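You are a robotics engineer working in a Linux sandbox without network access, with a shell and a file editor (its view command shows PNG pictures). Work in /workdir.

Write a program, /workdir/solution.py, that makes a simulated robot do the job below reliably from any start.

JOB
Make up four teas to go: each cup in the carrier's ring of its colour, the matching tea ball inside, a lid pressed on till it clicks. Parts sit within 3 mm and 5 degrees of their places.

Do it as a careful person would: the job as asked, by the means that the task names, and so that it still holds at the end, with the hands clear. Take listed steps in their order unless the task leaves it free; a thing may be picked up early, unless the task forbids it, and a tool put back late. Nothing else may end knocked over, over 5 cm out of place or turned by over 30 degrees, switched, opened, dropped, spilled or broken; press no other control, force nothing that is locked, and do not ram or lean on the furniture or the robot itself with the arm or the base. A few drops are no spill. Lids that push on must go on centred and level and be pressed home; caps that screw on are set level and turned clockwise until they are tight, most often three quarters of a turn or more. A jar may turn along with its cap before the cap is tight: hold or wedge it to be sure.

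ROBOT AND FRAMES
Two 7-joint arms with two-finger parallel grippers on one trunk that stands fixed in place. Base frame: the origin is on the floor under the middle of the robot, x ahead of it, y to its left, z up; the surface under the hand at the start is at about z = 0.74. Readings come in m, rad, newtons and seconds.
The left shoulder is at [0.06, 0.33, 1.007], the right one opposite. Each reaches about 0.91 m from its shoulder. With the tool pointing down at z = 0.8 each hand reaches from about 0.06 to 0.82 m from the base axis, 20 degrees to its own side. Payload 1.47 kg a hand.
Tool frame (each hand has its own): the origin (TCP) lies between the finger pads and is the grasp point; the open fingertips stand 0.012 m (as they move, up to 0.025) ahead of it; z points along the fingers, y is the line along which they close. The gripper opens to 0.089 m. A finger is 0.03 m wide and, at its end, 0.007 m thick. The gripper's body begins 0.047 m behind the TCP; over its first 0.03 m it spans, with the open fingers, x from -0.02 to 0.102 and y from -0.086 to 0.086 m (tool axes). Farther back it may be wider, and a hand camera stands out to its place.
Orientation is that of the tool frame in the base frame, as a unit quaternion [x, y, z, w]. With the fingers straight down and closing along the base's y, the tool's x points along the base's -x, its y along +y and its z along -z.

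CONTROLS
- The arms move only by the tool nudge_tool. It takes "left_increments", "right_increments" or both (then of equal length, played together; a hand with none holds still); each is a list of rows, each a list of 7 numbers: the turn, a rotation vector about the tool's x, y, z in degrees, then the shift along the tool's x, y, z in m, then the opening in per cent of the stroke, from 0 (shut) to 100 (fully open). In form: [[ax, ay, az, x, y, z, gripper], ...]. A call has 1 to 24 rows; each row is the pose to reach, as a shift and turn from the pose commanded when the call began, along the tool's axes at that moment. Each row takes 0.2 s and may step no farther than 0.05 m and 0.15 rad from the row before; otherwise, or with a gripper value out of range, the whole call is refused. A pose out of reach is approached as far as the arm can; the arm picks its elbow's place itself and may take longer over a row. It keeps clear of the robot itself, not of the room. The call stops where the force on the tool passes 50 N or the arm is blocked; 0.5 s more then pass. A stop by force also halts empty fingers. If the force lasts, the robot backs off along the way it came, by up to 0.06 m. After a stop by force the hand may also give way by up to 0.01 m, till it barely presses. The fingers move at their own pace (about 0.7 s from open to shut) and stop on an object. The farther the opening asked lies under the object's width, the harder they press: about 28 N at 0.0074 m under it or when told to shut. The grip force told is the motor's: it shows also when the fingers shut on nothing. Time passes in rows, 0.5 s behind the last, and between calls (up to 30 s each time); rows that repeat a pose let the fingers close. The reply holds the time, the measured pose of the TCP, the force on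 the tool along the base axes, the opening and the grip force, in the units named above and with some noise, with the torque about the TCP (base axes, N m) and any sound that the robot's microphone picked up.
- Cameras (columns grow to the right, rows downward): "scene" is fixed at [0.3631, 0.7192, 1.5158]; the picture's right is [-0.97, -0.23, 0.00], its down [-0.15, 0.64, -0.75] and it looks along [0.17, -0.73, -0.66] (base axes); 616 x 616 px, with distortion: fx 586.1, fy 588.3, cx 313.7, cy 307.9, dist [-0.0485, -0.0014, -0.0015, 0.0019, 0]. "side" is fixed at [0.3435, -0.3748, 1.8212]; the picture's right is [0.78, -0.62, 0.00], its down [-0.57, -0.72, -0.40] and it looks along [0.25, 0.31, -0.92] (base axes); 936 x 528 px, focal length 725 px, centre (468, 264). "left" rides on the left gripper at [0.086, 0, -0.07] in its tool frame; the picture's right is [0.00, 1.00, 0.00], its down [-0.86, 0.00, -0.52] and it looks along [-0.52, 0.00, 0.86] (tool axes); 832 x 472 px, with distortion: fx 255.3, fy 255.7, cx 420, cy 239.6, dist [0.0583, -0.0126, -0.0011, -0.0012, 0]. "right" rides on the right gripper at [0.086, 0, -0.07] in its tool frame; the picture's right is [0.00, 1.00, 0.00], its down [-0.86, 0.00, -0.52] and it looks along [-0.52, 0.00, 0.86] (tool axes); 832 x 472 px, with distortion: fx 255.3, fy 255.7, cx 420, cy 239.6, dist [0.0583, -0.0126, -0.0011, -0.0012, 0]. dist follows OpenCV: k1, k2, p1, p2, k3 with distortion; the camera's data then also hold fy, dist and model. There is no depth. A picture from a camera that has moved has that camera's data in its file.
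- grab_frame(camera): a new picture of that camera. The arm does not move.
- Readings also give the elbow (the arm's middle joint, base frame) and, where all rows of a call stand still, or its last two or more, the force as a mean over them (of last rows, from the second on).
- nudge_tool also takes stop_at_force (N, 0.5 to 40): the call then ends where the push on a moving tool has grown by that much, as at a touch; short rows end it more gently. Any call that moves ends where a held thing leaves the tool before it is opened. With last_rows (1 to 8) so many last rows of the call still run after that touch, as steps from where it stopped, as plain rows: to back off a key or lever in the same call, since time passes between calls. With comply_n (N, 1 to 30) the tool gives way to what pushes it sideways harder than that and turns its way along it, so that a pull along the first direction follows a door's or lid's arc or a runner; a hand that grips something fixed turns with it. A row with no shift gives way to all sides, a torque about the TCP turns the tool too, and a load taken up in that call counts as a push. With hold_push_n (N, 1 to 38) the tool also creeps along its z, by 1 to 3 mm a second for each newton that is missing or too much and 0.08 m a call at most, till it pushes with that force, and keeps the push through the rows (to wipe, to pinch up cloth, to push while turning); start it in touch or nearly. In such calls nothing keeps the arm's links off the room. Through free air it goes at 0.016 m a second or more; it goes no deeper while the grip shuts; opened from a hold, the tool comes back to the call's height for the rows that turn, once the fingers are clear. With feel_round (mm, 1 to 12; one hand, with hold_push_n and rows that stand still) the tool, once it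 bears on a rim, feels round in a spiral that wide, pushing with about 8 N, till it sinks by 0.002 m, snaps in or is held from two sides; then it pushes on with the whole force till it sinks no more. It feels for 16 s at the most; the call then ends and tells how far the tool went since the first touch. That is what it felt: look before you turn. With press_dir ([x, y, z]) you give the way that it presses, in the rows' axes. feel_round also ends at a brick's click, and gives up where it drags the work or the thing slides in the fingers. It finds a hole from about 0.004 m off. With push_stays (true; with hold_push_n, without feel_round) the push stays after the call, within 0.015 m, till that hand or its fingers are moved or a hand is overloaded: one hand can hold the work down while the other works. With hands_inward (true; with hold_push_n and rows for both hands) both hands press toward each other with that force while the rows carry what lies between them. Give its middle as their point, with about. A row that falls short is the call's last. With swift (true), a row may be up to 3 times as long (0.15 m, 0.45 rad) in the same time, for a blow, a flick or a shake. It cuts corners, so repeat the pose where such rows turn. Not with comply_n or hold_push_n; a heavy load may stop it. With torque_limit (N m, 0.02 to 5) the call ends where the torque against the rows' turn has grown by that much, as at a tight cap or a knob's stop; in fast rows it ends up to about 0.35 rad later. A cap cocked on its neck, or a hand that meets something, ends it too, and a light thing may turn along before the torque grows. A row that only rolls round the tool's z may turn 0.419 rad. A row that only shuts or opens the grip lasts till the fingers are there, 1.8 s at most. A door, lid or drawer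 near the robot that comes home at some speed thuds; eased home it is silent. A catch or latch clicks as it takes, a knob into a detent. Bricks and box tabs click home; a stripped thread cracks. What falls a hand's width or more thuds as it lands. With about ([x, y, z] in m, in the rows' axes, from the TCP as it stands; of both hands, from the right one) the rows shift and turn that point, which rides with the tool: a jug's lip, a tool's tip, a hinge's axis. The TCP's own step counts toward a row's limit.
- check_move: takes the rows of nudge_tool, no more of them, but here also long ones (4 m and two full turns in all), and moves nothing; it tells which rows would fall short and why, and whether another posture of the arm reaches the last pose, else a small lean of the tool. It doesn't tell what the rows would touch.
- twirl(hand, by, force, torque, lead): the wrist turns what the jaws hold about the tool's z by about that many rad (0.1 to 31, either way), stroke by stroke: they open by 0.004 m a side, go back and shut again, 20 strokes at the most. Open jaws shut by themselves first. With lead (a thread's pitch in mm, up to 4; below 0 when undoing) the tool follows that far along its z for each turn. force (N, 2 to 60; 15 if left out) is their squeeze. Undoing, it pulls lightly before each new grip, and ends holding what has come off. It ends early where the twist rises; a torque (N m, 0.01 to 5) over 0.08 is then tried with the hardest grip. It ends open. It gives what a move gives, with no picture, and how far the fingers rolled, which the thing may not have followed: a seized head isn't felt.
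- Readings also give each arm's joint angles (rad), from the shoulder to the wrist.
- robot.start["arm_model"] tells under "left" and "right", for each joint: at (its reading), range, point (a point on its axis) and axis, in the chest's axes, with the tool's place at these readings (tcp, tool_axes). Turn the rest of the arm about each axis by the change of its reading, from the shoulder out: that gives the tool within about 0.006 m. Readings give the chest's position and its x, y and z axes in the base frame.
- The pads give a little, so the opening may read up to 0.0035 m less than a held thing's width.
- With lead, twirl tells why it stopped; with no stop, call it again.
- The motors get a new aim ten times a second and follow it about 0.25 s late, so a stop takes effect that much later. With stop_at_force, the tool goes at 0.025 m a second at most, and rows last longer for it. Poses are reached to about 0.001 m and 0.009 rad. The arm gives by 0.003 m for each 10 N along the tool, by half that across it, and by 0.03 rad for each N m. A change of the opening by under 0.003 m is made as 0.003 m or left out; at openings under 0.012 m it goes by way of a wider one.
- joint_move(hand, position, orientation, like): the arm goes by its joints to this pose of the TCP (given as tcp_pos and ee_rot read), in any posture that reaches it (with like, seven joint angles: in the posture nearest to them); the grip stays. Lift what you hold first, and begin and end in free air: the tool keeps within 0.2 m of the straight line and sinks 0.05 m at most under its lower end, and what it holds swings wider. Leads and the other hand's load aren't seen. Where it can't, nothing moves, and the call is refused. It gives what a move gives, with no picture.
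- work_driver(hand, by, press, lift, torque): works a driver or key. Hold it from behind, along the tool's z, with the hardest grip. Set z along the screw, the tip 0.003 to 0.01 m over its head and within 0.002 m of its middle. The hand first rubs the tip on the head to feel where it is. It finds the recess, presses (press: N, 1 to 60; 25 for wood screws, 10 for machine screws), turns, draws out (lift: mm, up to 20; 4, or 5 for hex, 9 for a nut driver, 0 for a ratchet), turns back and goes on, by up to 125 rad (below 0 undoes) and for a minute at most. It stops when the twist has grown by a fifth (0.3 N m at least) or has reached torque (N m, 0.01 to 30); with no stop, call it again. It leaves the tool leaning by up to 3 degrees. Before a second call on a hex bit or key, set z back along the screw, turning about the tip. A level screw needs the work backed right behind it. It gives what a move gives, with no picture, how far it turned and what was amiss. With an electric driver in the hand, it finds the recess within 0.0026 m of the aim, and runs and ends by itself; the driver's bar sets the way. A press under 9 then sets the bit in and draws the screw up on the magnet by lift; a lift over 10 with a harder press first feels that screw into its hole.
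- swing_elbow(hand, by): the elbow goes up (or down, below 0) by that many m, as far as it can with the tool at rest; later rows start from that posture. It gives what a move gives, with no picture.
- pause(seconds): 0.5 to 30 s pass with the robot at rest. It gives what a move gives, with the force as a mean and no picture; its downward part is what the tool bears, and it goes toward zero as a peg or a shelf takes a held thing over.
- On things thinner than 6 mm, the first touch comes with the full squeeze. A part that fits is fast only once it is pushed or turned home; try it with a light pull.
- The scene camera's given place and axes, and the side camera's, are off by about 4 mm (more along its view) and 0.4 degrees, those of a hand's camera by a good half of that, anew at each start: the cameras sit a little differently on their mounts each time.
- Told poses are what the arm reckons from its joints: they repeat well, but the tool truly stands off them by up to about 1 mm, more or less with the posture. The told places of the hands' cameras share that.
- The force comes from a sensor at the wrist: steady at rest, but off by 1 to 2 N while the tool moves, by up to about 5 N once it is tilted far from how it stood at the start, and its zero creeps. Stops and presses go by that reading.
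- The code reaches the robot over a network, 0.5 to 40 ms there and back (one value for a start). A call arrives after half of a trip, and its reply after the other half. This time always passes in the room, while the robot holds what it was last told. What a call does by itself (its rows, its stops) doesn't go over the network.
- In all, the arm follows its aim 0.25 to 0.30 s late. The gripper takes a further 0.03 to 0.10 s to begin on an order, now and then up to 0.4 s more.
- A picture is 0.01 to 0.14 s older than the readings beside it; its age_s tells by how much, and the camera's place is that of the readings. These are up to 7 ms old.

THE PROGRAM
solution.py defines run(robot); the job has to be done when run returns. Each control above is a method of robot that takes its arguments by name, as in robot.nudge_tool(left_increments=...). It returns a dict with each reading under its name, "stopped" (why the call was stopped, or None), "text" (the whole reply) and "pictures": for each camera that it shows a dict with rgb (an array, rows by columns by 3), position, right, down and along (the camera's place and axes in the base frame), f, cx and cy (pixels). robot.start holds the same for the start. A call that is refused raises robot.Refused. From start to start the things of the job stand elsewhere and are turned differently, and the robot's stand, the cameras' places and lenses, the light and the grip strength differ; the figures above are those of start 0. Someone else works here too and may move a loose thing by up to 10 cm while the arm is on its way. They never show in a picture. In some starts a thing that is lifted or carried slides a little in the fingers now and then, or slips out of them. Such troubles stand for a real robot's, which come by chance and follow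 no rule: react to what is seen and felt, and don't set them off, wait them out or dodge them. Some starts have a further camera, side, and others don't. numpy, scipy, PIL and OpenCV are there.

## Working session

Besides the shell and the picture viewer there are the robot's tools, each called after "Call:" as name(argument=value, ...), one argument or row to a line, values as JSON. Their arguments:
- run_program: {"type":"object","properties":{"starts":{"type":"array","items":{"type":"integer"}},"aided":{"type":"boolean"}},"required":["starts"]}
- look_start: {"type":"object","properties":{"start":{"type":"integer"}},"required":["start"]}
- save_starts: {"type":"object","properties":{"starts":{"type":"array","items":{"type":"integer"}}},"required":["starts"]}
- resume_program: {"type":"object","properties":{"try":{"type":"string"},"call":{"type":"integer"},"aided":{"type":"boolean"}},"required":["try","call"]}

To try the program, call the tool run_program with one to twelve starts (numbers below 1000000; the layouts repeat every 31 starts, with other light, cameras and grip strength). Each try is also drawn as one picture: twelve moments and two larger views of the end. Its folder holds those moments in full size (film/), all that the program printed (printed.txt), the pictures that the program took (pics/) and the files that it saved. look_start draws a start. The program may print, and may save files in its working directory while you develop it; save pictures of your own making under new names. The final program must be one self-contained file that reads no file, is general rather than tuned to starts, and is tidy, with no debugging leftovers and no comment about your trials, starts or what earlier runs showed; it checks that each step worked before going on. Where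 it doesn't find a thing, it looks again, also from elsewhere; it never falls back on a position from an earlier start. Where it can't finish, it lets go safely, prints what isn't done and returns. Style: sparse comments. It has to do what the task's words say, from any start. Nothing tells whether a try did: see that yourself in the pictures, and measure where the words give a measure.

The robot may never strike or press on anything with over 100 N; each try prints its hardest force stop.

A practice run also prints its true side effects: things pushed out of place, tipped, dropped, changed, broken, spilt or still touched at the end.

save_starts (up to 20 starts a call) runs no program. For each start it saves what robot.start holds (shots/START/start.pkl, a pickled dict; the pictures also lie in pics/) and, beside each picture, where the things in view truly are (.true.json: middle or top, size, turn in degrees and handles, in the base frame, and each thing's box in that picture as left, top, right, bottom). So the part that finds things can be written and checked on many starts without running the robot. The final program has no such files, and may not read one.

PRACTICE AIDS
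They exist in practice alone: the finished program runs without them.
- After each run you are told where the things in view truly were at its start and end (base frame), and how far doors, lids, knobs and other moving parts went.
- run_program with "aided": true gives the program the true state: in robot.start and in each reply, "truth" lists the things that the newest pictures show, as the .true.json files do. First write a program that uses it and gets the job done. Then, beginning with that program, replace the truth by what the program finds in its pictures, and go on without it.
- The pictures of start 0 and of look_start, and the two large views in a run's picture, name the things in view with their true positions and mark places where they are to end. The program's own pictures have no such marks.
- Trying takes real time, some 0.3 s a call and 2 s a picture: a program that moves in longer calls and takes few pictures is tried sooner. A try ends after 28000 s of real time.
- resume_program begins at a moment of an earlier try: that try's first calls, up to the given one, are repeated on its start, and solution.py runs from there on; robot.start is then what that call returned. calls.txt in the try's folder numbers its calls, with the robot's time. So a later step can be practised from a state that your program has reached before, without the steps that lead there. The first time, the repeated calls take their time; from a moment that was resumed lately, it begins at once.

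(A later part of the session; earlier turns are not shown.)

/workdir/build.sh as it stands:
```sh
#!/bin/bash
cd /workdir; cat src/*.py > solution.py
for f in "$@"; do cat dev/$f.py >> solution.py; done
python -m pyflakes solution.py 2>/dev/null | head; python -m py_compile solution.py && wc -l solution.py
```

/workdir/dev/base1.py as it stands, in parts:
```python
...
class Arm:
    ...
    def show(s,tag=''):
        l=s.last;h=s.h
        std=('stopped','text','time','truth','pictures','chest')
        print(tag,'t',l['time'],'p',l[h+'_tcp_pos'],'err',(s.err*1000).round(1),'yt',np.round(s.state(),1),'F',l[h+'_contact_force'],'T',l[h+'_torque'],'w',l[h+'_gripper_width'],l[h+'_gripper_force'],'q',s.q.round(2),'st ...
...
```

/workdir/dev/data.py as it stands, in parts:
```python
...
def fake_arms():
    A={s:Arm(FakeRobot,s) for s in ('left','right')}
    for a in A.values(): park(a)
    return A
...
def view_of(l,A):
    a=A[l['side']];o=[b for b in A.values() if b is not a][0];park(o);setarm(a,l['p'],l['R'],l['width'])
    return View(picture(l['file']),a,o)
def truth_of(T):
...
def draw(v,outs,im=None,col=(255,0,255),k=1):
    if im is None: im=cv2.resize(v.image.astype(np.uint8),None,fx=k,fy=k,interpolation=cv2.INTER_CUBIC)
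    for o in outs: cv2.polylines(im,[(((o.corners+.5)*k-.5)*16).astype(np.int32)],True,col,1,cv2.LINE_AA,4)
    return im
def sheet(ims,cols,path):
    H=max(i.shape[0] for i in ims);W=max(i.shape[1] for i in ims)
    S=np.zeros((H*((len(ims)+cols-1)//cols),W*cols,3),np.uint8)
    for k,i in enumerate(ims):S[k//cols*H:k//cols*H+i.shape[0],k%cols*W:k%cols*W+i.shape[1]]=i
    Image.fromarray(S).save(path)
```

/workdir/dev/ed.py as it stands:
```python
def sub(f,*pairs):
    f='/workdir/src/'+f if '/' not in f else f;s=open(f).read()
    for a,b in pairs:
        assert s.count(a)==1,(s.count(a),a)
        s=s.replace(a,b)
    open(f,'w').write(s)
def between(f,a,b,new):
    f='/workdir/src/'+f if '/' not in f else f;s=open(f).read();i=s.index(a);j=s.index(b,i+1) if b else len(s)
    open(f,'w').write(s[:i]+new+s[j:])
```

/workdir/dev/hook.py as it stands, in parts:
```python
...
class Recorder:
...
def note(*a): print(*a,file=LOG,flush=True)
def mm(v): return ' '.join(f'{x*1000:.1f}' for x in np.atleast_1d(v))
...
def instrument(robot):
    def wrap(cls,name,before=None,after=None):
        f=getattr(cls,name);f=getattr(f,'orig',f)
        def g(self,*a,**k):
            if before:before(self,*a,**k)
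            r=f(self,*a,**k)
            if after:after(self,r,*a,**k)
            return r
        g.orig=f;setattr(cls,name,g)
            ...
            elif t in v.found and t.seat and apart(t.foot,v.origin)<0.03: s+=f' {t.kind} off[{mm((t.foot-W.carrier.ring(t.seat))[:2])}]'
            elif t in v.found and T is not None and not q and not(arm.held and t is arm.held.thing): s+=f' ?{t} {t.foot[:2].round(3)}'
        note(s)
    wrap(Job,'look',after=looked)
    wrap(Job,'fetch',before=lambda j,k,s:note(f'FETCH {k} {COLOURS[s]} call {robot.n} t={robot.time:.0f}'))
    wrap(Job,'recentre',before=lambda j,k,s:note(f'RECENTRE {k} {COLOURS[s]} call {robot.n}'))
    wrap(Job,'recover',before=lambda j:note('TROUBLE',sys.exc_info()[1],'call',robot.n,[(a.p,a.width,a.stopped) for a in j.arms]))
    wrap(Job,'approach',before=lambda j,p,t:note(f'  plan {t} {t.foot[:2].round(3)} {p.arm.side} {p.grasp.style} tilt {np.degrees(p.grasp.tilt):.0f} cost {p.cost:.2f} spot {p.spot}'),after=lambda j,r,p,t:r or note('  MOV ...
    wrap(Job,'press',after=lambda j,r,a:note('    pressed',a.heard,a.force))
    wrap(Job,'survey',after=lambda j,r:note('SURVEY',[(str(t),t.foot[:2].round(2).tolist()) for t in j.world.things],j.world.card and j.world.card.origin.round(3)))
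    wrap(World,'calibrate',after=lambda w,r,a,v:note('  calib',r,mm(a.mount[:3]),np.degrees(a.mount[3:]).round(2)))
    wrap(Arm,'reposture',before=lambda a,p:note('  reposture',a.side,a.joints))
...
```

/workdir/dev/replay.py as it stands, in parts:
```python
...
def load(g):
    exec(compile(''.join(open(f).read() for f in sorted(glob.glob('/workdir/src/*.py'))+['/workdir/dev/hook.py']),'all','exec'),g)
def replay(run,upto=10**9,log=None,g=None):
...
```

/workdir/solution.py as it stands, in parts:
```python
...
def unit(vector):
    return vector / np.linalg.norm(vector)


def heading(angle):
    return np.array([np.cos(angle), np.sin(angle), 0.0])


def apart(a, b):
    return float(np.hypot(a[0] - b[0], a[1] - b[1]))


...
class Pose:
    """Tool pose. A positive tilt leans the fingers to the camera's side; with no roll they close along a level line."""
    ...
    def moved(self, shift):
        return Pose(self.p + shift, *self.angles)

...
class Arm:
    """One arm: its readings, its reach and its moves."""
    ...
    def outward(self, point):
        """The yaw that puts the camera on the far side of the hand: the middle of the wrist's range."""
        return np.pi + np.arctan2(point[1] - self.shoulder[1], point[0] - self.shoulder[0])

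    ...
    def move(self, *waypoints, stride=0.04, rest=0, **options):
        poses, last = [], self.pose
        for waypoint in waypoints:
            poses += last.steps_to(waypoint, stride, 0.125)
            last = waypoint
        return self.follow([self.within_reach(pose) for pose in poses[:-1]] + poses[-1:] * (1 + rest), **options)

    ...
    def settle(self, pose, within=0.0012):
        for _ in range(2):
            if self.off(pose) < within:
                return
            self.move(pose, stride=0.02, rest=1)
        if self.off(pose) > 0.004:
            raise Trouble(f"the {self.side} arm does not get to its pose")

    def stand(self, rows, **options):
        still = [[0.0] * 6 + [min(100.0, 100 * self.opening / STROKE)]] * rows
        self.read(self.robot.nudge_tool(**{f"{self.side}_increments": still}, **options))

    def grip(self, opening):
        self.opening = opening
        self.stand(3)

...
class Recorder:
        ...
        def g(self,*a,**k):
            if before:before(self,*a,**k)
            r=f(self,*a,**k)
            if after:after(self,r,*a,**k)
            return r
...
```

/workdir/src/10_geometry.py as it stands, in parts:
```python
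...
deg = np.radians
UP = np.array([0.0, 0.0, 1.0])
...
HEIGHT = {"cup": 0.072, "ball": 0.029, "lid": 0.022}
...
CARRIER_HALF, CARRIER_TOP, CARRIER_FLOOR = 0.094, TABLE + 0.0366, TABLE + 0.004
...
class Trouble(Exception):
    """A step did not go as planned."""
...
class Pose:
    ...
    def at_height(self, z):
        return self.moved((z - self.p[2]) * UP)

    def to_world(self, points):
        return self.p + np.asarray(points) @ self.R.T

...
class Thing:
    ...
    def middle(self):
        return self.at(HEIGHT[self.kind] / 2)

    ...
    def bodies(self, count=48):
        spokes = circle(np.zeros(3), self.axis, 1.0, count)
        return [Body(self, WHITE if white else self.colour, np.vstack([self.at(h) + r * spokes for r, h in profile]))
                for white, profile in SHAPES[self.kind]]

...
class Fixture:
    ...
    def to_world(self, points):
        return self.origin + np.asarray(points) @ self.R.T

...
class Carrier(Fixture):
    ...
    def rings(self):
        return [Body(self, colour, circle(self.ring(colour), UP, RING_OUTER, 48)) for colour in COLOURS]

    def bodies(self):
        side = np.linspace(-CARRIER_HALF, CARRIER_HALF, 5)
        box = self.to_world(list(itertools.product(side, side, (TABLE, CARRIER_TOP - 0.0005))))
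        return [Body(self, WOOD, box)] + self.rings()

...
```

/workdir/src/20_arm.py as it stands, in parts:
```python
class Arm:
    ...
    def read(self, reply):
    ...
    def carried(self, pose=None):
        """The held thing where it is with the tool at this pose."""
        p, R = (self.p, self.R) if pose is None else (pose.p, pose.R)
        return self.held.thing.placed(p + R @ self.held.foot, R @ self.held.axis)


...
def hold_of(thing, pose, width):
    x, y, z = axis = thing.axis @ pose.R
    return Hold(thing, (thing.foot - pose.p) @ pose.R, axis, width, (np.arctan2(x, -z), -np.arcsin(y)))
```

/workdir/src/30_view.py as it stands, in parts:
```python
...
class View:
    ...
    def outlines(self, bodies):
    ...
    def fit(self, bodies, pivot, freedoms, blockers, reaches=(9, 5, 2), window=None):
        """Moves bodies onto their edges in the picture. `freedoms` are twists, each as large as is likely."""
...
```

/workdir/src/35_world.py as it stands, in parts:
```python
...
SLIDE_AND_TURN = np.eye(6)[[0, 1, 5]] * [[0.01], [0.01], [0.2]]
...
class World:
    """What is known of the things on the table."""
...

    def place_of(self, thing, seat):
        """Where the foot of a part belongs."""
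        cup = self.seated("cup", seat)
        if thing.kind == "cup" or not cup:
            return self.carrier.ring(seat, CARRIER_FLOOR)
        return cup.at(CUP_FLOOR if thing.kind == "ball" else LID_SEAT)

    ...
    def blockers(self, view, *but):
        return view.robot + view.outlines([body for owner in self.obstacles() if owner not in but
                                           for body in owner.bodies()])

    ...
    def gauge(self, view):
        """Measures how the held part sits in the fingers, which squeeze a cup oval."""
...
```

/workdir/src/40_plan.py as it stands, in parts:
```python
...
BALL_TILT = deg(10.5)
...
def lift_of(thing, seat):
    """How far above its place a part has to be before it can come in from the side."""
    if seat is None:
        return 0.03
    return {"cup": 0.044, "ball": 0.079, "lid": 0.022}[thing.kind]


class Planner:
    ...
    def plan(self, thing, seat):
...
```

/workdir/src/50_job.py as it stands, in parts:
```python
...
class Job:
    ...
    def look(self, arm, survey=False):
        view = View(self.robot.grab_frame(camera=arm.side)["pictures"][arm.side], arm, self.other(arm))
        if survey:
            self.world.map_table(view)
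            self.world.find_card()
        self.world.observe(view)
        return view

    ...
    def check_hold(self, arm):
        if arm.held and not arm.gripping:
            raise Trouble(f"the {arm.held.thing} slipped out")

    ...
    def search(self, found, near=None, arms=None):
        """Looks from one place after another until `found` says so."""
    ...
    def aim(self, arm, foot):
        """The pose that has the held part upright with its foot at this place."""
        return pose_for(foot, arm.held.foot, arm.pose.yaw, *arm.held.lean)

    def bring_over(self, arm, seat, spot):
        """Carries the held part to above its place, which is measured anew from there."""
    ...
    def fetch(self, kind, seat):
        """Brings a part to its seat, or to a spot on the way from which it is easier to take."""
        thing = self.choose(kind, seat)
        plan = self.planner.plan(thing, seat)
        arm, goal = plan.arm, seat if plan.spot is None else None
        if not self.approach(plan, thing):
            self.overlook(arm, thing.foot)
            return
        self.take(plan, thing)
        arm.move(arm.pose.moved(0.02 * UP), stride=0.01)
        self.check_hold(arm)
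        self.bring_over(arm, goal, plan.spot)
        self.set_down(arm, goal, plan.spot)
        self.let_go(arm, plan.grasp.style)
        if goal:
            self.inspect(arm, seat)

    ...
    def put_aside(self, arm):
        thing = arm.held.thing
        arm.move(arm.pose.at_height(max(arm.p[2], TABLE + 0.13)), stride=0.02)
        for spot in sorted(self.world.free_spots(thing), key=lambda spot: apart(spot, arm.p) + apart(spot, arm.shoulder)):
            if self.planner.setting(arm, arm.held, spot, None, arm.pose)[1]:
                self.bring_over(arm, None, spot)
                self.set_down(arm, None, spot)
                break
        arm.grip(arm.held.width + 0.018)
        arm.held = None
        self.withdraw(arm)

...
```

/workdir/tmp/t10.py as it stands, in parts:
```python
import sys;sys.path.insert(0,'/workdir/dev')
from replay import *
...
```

```bash
cd /workdir; cat > tmp/t11.py <<'E'
import sys;sys.path.insert(0,'dev')
from data import *
A=fake_arms();RES={};bad=[]
for run,l,m in pickle.load(open('tmp/over.pkl','rb')):
    kind=l['held'][0]
    a=A[l['side']];a.mount=m;v=view_of(l,A);th,car,card=truth_of(l['truth']);W=World();W.things=th;W.carrier=car
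    x=min([t for t in th if t.kind==kind],key=lambda t:np.linalg.norm(t.foot-a.p));true=x.middle.copy()
    if x.tilt==0: true[2]=x.foot[2]+HEIGHT[kind]/2
    if not car: continue
    f=v.fit(car.rings(),car.to_world(CARRIER_TOP*UP),SLIDE_AND_TURN,W.blockers(v,car),(8,4,2))
    if f.doubt>4e-4: print('nocar',l['file'],f.doubt,f.match,f.seen);continue
    off=f.motion.twist[:3]
    x.foot=a.p+a.R@np.array(l['held'][2]);x.axis=a.R@np.array(l['held'][3]);nom=x.middle.copy();a.held=hold_of(x,a.pose,0.05)
    W.gauge(v);a.held=None
    if x not in v.found: print('NOT',l['file'],kind,round(np.degrees(a.pose.tilt)));bad.append((v,x));continue
    e=(x.middle-true-off);ex=np.cross(a.R[:,1],-UP)
    RES.setdefault(kind,[]).append([e@ex*1000,e@a.R[:,1]*1000,e[2]*1000,np.degrees(np.arccos(min(1,x.axis[2]))),x.tilt,np.linalg.norm(nom+off*0-true)*1000])
for k,x in RES.items():
    x=np.array(x);print(k,len(x),'mean',x[:,:3].mean(0).round(2),'sd',x[:,:3].std(0).round(2),'max',np.abs(x[:,:3]).max(0).round(1),'tilt err sd',(x[:,3]-x[:,4]).std().round(2),'max',np.abs(x[:,3]-x[:,4]).max().round(1))
    print('  tilts',[(round(a,1),int(b)) for a,b in x[:,3:5].tolist() if max(a,b)>1.9])
if bad: sheet([draw(v,v.outlines(x.bodies())+v.robot,k=4)[760:1400,1400:1960] for v,x in bad[:6]],3,'tmp/a.png')
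E
python tmp/t11.py
```

```text
nocar runs/011_start34/pics/131_right.png 1.0 0.0 0.0
NOT runs/012_start32/pics/152_left.png ball 19
nocar runs/012_start33/pics/217_left.png 1.0 0.0 0.0
NOT runs/012_start35/pics/161_left.png ball 14
NOT runs/012_start37/pics/129_left.png ball 14
cup 36 mean [-0.13  0.17 -0.36] sd [0.38 0.36 0.46] max [1.  0.8 1.4] tilt err sd 0.44 max 0.8
  tilts [(1.6, 2), (1.7, 2), (3.7, 4), (1.9, 2), (4.2, 5)]
ball 33 mean [-0.32  0.1  -0.17] sd [0.39 0.63 0.49] max [1.3 1.4 1.2] tilt err sd 0.88 max 2.1
  tilts [(0.8, 2), (2.3, 1), (0.5, 2), (1.2, 3), (2.1, 0), (0.6, 2), (2.0, 2)]
lid 37 mean [-0.64  0.08 -0.3 ] sd [0.56 0.43 0.38] max [2.5 1.4 1.3] tilt err sd 0.78 max 2.7
  tilts [(2.7, 0), (2.1, 0), (2.6, 0)]
```

View /workdir/tmp/a.png

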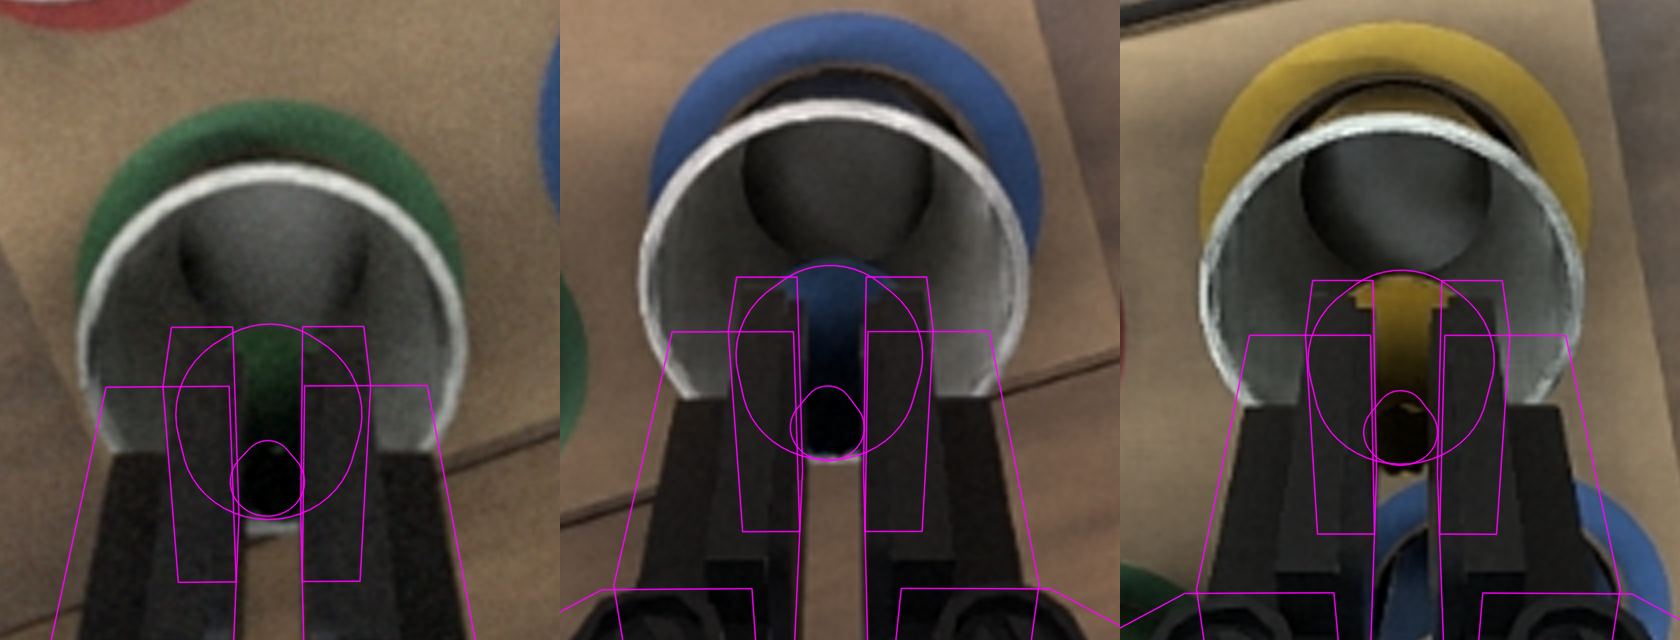

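```bash
cd /workdir; python - <<'E'
s=open('tmp/t11.py').read()
s=s.replace("    RES.setdefault","    if kind=='lid' and (abs(e@ex)>0.0011 or x.axis[2]<np.cos(deg(1.8))): print(l['file'],a.width,round(np.degrees(a.pose.tilt)),(np.array([e@ex,e@a.R[:,1],e[2]])*1000).round(1),np.degrees(a.pose.tilt-np.arctan2((x.axis@a.R)[0],-(x.axis@a.R)[2])).round(1));bad.append((v,x))\n    RES.setdefault")
s=s.replace("bad.append((v,x));continue","continue").replace("k=4)[760:1400,1400:1960]","k=3)[480:1120,980:1540]")
open('tmp/t11.py','w').write(s)
E
python tmp/t11.py | grep png
```

```text
nocar runs/011_start34/pics/131_right.png 1.0 0.0 0.0
runs/011_start34/pics/222_right.png 0.0481 0 [ 0.  -0.4  0.3] -0.3
NOT runs/012_start32/pics/152_left.png ball 19
runs/012_start32/pics/188_left.png 0.0476 5 [-0.6 -1.  -0. ] -0.3
runs/012_start32/pics/208_right.png 0.0472 25 [-1.2  0.3 -0.8] 0.4
nocar runs/012_start33/pics/217_left.png 1.0 0.0 0.0
runs/012_start33/pics/232_left.png 0.0483 0 [-1.6  0.3 -0.5] 0.1
runs/012_start33/pics/251_left.png 0.0473 0 [-2.5 -0.4 -1.2] -0.2
NOT runs/012_start35/pics/161_left.png ball 14
runs/012_start35/pics/179_left.png 0.0479 0 [-1.6  0.3 -0. ] -0.0
runs/012_start35/pics/197_left.png 0.0479 5 [-1.1  0.  -0.4] -0.0
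runs/012_start35/pics/215_left.png 0.0479 0 [-0.9  0.1 -0.4] -0.6
NOT runs/012_start37/pics/129_left.png ball 14
runs/012_start37/pics/239_left.png 0.0476 0 [ 0.3  1.4 -0.2] -0.5
runs/012_start39/pics/246_right.png 0.0483 0 [-1.2 -0.2 -0.7] 0.0
```

View /workdir/tmp/a.png

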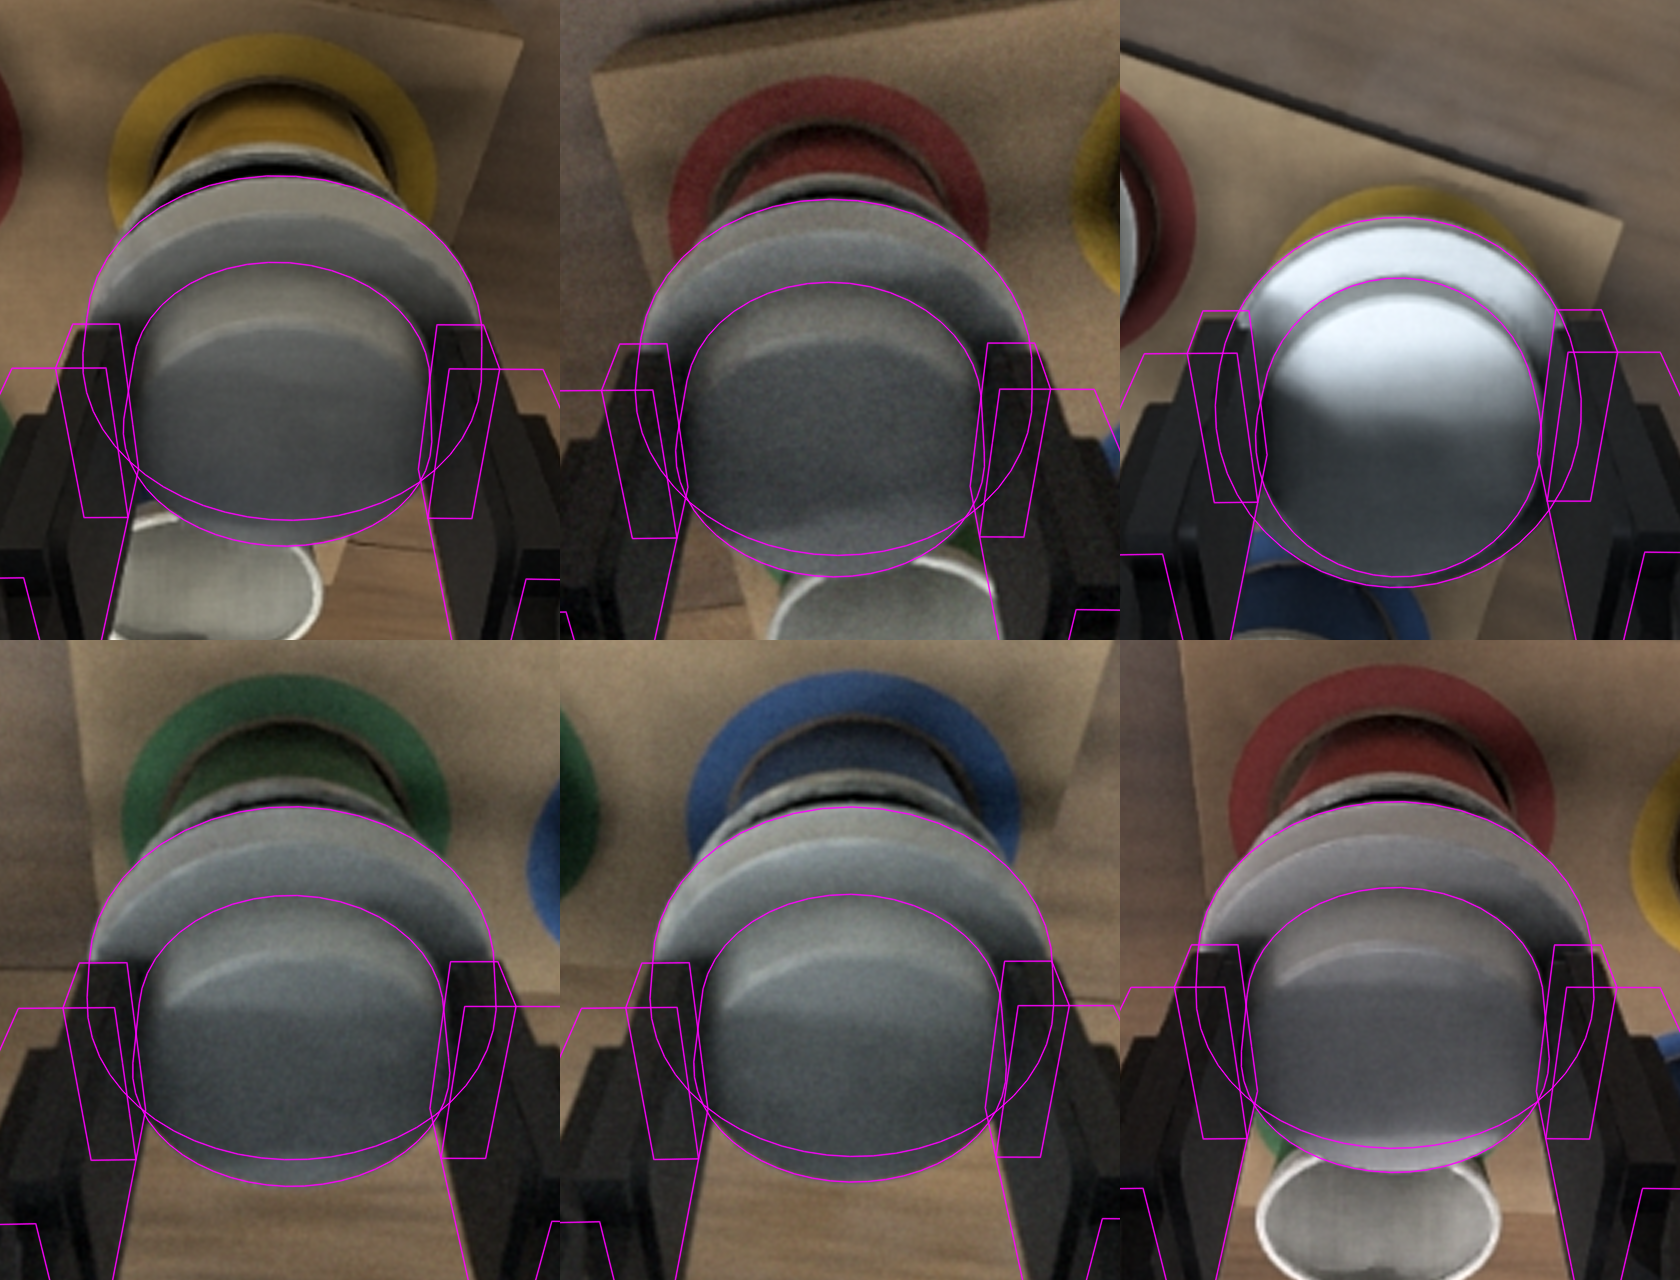

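```bash
cd /workdir; sed -n 262,272p runs/014_start32/calls.txt | cut -c1-150; cat > dev/x_lid.py <<'E'

OFF=OFFSET
def run(robot):
    a=Arm(robot,'left');a.opening=0.039
    def T():
        t=robot.grab_frame(camera='left')['truth'];g=lambda n:min([x for x in t if x['name']==n],key=lambda x:apart(x['centre'],a.p))
        return [(g(n)['centre'],g(n)['tilt']) for n in ('cup lid','red cup','cup carrier')]
    t=T();d=np.array(t[1][0])-t[0][0];d[2]=0.821-t[0][0][2]
    put=Pose(a.p+d+np.array(OFF[:3])/1000,a.pose.yaw,a.pose.tilt+deg(OFF[3]),a.pose.roll+deg(OFF[4]))
    a.settle(put.moved(0.008*UP),0.0004);a.move(put.moved(-0.003*UP),stride=0.01,stop_at_force=2.5);print(OFF,'touch',((a.p-put.p)*1000).round(1),a.force)
    way=(unit(0.28*heading(a.outward(a.p))-UP)@a.R).tolist()
    for f in (12,18,22,26,30):
        if not a.heard: a.stand(4,hold_push_n=f,press_dir=way);print(f,((a.p-put.p)*1000).round(1),a.force,a.heard)
    a.stand(3,hold_push_n=2,press_dir=way);a.grip(0.062);a.move(a.pose.moved(0.04*UP),rest=1);print(T())
E
x(){ cat src/*.py > solution.py; sed "s/OFFSET/$1/" dev/x_lid.py >> solution.py; }; x "(3,0,0,0,0)"
```

```text
262 401.0 s nudge_tool
263 402.2 s nudge_tool
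264 405.2 s nudge_tool
265 405.3 s grab_frame
266 406.3 s nudge_tool
267 407.4 s nudge_tool
268 407.4 s grab_frame
269 408.5 s nudge_tool
270 409.6 s nudge_tool
271 411.0 s nudge_tool
272 412.3 s nudge_tool
```

Call:
resume_program(
  try="014_start32",
  call=264,
  aided=true,
)

```text
start 32: the program ran to its end; ended at 415 s after 10 calls; force stops 0; side effects: none; picture: runs/015_start32/film.png
truly, at the start (base frame, m): red cup middle [0.406, -0.098, 0.776], turned 79.0 degrees; red tea ball middle [0.644, 0.164, 0.754], turned -23.0 degrees; yellow cup middle [0.741, 0.271, 0.776], turned 56.0 degrees; yellow tea ball middle [0.772, -0.244, 0.754], turned 59.0 degrees; green cup middle [0.512, -0.282, 0.776], turned -4.0 degrees; green tea ball middle [0.802, 0.045, 0.754], turned -40.0 degrees; blue cup middle [0.446, 0.023, 0.776], turned 164.0 degrees; blue tea ball middle [0.7, -0.341, 0.754], turned 75.0 degrees; cup lid middle [0.757, 0.172, 0.751], turned -96.0 degrees; cup lid middle [0.623, -0.431, 0.751], turned -119.0 degrees; cup lid middle [0.485, 0.198, 0.751], turned 56.0 degrees; cup lid middle [0.822, -0.092, 0.751], turned -76.0 degrees; cup carrier middle [0.655, 0.0, 0.758], turned -90.0 degrees
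truly, at the end (base frame, m): red cup middle [0.707, 0.045, 0.78], turned 92.0 degrees; red tea ball middle [0.708, 0.045, 0.763], turned -31.0 degrees; yellow cup middle [0.707, -0.051, 0.78], turned 24.0 degrees; yellow tea ball middle [0.706, -0.05, 0.763], turned 60.0 degrees; green cup middle [0.61, 0.044, 0.78], turned 12.0 degrees; green tea ball middle [0.61, 0.044, 0.763], turned -45.0 degrees; blue cup middle [0.611, -0.052, 0.78], turned 169.0 degrees; blue tea ball middle [0.611, -0.053, 0.763], turned 82.0 degrees; cup lid middle [0.707, 0.045, 0.821], turned -92.0 degrees; cup lid middle [0.623, -0.431, 0.751], turned -119.0 degrees; cup lid middle [0.485, 0.198, 0.751], turned 56.0 degrees; cup lid middle [0.822, -0.092, 0.751], turned -76.0 degrees; cup carrier middle [0.659, -0.004, 0.758], turned -90.0 degrees; leaflet middle [0.999, 0.054, 0.873], turned -93.0 degrees
(3, 0, 0, 0, 0) touch [-0.5 -0.5  6. ] [-0.4  0.2 -0.1]
12 [-1.3  0.5  1. ] [ 0.  -0.2 10.1] []
18 [-1.4  0.5  0.7] [-0.8  0.1 17.3] []
22 [-1.6  0.7 -0.4] [ 0.2 -0.2 21.1] ['snap']
[([0.707, 0.045, 0.821], 0), ([0.707, 0.045, 0.78], 0), ([0.659, -0.004, 0.758], 0)]
```

```bash
cd /workdir; cat src/*.py > solution.py; sed "s/OFFSET/(-3,3,0,0,4)/; s/0.008\*UP/0.012*UP/" dev/x_lid.py >> solution.py
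```

```text
(no output)
```

Call:
resume_program(
  try="014_start32",
  call=264,
  aided=true,
)

```text
start 32: the program ran to its end; ended at 419 s after 13 calls; force stops 0; side effects: none; picture: runs/016_start32/film.png
truly, at the start (base frame, m): red cup middle [0.406, -0.098, 0.776], turned 79.0 degrees; red tea ball middle [0.644, 0.164, 0.754], turned -23.0 degrees; yellow cup middle [0.741, 0.271, 0.776], turned 56.0 degrees; yellow tea ball middle [0.772, -0.244, 0.754], turned 59.0 degrees; green cup middle [0.512, -0.282, 0.776], turned -4.0 degrees; green tea ball middle [0.802, 0.045, 0.754], turned -40.0 degrees; blue cup middle [0.446, 0.023, 0.776], turned 164.0 degrees; blue tea ball middle [0.7, -0.341, 0.754], turned 75.0 degrees; cup lid middle [0.757, 0.172, 0.751], turned -96.0 degrees; cup lid middle [0.623, -0.431, 0.751], turned -119.0 degrees; cup lid middle [0.485, 0.198, 0.751], turned 56.0 degrees; cup lid middle [0.822, -0.092, 0.751], turned -76.0 degrees; cup carrier middle [0.655, 0.0, 0.758], turned -90.0 degrees
truly, at the end (base frame, m): red cup middle [0.706, 0.045, 0.78], turned 94.0 degrees; red tea ball middle [0.707, 0.044, 0.763], turned -28.0 degrees; yellow cup middle [0.707, -0.051, 0.78], turned 24.0 degrees; yellow tea ball middle [0.706, -0.05, 0.763], turned 60.0 degrees; green cup middle [0.61, 0.044, 0.78], turned 12.0 degrees; green tea ball middle [0.61, 0.044, 0.763], turned -45.0 degrees; blue cup middle [0.611, -0.052, 0.78], turned 169.0 degrees; blue tea ball middle [0.611, -0.053, 0.763], turned 82.0 degrees; cup lid middle [0.701, 0.048, 0.825], turned -86.0 degrees; cup lid middle [0.623, -0.431, 0.751], turned -119.0 degrees; cup lid middle [0.485, 0.198, 0.751], turned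 56.0 degrees; cup lid middle [0.822, -0.092, 0.751], turned -76.0 degrees; cup carrier middle [0.659, -0.004, 0.758], turned -90.0 degrees; leaflet middle [0.999, 0.054, 0.873], turned -93.0 degrees
(-3, 3, 0, 0, 4) touch [ 0.9 -0.4  8. ] [-0.1  0.   1. ]
12 [ 0.3 -0.7  6.6] [-0.3 -0.6 10.1] []
18 [-0.1 -0.9  6.1] [-0.1 -1.  17.2] []
22 [ 0.1 -0.3  4.2] [-0.6  0.5 20.7] []
26 [-0.7  0.3  2.9] [ 0.5  0.6 25.3] []
30 [-0.8 -0.2  2.4] [-0.8  0.7 29.9] []
[([0.701, 0.048, 0.825], 8), ([0.706, 0.045, 0.78], 0), ([0.659, -0.004, 0.758], 0)]
```

```bash
cd /workdir
sed -n '/def bring_over/,/def choose/p' src/50_job.py
```

```text
    def bring_over(self, arm, seat, spot):
        """Carries the held part to above its place, which is measured anew from there."""
        world, thing = self.world, arm.held.thing
        lift = lift_of(thing, seat) * UP
        for _ in range(4):
            foot = world.place_of(thing, seat) if seat else spot
            pose = self.planner.setting(arm, arm.held, foot, seat, arm.pose)[1]
            if not pose:
                raise Trouble(f"no way to set the {thing} down")
            self.travel(arm, pose.moved(lift))
            view = self.look(arm)
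            if not seat:
                return
            if world.carrier not in view.found:
                self.overlook(arm, world.carrier.origin, 0.31)
            elif apart(foot, world.place_of(thing, seat)) < 0.008:
                return
        raise Trouble("the carrier cannot be made out")

    def set_down(self, arm, seat, spot):
        thing = arm.held.thing

        def place():
            return self.world.place_of(thing, seat) if seat else spot

        arm.settle(self.aim(arm, place() + (lift_of(thing, seat) - 0.005) * UP))
        # A tilted hand would wedge in the cup, so it lets the ball go a little short of the floor.
        tilted = seat and thing.kind == "ball" and abs(arm.pose.tilt) > BALL_TILT + deg(1)
        short = 0.04 * (abs(arm.pose.tilt) - BALL_TILT) if tilted else -0.003
        if seat:
            self.lower(arm, self.aim(arm, place() + (short + 0.01) * UP))
            if thing.kind == "lid":
                self.look(arm)
            arm.settle(self.aim(arm, place() + (short + 0.008) * UP), 0.0005)
        arm.move(self.aim(arm, place() + short * UP), stride=0.01, stop_at_force=2.5)
        self.check_hold(arm)
        if arm.carried().foot[2] > place()[2] + max(short, 0) + 0.005:
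            raise Trouble(f"the {thing} met something on its way down")
        if seat and thing.kind == "lid":
            self.press(arm)
        thing.foot, thing.axis, thing.seat, thing.doubt = place(), UP, seat, 1.0

    def lower(self, arm, pose):
        stopped = arm.move(pose, stride=0.01, rest=1, stop_at_force=2.5)
        self.check_hold(arm)
        if stopped:
            raise Trouble(f"the {arm.held.thing} met something on its way down")

    def press(self, arm):
        """Presses the lid till it clicks; leaning inward makes up for the arm's giving way outward."""
        way = (unit(0.28 * heading(arm.outward(arm.p)) - UP) @ arm.R).tolist()
        arm.heard.clear()
        for force in (12, 18, 22, 26, 30):
            if not arm.heard:
                arm.stand(4, hold_push_n=force, press_dir=way)
        arm.stand(3, hold_push_n=2, press_dir=way)
        if not arm.heard:
            raise Trouble("the lid did not click")

    def let_go(self, arm, style):
        arm.grip(RELEASE[style])
        arm.held = None
        self.withdraw(arm)

    def withdraw(self, arm):
        pose = arm.within_reach(arm.pose.at_height(max(arm.p[2] + 0.04, TABLE + 0.13)))
        if arm.move(pose, stride=0.02, rest=1):
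            arm.move(pose, stride=0.02, rest=1)
        arm.raise_elbow()

    def choose(self, kind, seat):
```

```bash
cd /workdir; cat > tmp/e.py <<'E'
import sys;sys.path.insert(0,'/workdir/dev')
from ed import *
between('50_job.py','    def set_down','    def let_go','''    def deliver(self, arm, seat, spot):
        thing = arm.held.thing
        for _ in range(3):
            self.bring_over(arm, seat, spot)
            place = self.set_down(arm, seat, spot)
            if place is not None:
                thing.foot, thing.axis, thing.seat, thing.doubt = place, UP, seat, 1.0
                return
            arm.move(arm.pose.at_height(self.aim(arm, self.world.place_of(thing, seat, spot)).p[2] + lift_of(thing, seat)),
                     stride=0.01)
            self.check_hold(arm)
        raise Trouble(f"the {thing} does not go down into its place")

    def set_down(self, arm, seat, spot):
        """Lowers the held part till it stands; returns where, or None if it did not get there."""
        thing = arm.held.thing
        place = self.world.place_of(thing, seat, spot)
        arm.settle(self.aim(arm, place + (lift_of(thing, seat) - 0.005) * UP))
        # A tilted hand would wedge in the cup, so it lets the ball go a little short of the floor.
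        short = max(0.0, 0.04 * (abs(arm.pose.tilt) - BALL_TILT - deg(1))) * bool(seat and thing.kind == "ball")
        if seat:
            if self.lower(arm, place + (short + 0.011) * UP):
                return None
            if thing.kind == "lid":
                self.look(arm)
                place = self.world.place_of(thing, seat)
            arm.settle(self.aim(arm, place + (short + 0.009) * UP), 0.0005)
        self.lower(arm, place + (short or -0.003) * UP)
        if seat and thing.kind == "lid":
            return place if self.press(arm, place) else None
        return place if arm.carried().foot[2] < place[2] + short + 0.006 else None

    def lower(self, arm, foot):
        """Brings the held part down to this place; tells whether it touched something."""
        touched = arm.move(self.aim(arm, foot), stride=0.01, rest=1, stop_at_force=2.5)
        self.check_hold(arm)
        return bool(touched)

    def press(self, arm, place):
        """Presses the lid till it clicks; leaning inward makes up for the arm's giving way outward."""
        way = (unit(0.28 * heading(arm.outward(arm.p)) - UP) @ arm.R).tolist()
        arm.heard.clear()
        for force in (12, 18, 22, 26, 30):
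            arm.stand(4, hold_push_n=force, press_dir=way)
            if "snap" in arm.heard or arm.carried().foot[2] > place[2] + 0.0045:
                break
        arm.stand(3, hold_push_n=2, press_dir=way)
        return "snap" in arm.heard

''')
sub('50_job.py',('''        self.bring_over(arm, goal, plan.spot)
        self.set_down(arm, goal, plan.spot)
''','''        self.deliver(arm, goal, plan.spot)
'''),('''                self.bring_over(arm, None, spot)
                self.set_down(arm, None, spot)
''','''                self.deliver(arm, None, spot)
'''),('foot = world.place_of(thing, seat) if seat else spot','foot = world.place_of(thing, seat, spot)'))
sub('35_world.py',('''    def place_of(self, thing, seat):
        """Where the foot of a part belongs."""
''','''    def place_of(self, thing, seat, spot=None):
        """Where the foot of a part is to go: into its seat, or else to the spot."""
        if not seat:
            return spot
'''))
sub('/workdir/dev/hook.py',("after=lambda j,r,a:note('    pressed',a.heard,a.force))","after=lambda j,r,a,p:note('    pressed',r,a.heard,a.force,mm(a.carried().foot-p)))\n    wrap(Job,'set_down',after=lambda j,r,a,s,p:r is not None or note('    SETDOWN FAILED',a.p,a.force,a.stopped))"))
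E
python tmp/e.py; ./build.sh hook
cat > dev/rep.py <<'E'
"""short report on runs made with the hook"""
import sys,re,os
for d in sys.argv[1:]:
    L=open(d+'/log.txt').read().splitlines();out=[];fetch=0;offs={}
    for l in L:
        if l.startswith('FETCH'):fetch+=1;cur=l.split()[1:3]
        if re.search('TROUBLE|CRASH|MOVED|FAILED|NOT GAUGED|calib False|Error',l): out.append(' '.join(cur if fetch else [])+':'+l.strip()[:170])
        if l.startswith('RECENTRE'): out.append(l)
        if 'spot [' in l: out.append(l.strip()[:100])
    n=lambda k:sum(k in l for l in L)
    print(d,'fetch',fetch,'search',n(' search '),'reposture',n('reposture'),'wrong',n(' !')+n(' ?'),L[-1][:70],'|',open(d+'/printed.txt').read().strip()[:300])
    for o in out: print('     ',o)
E
```

```text
1533 solution.py
```

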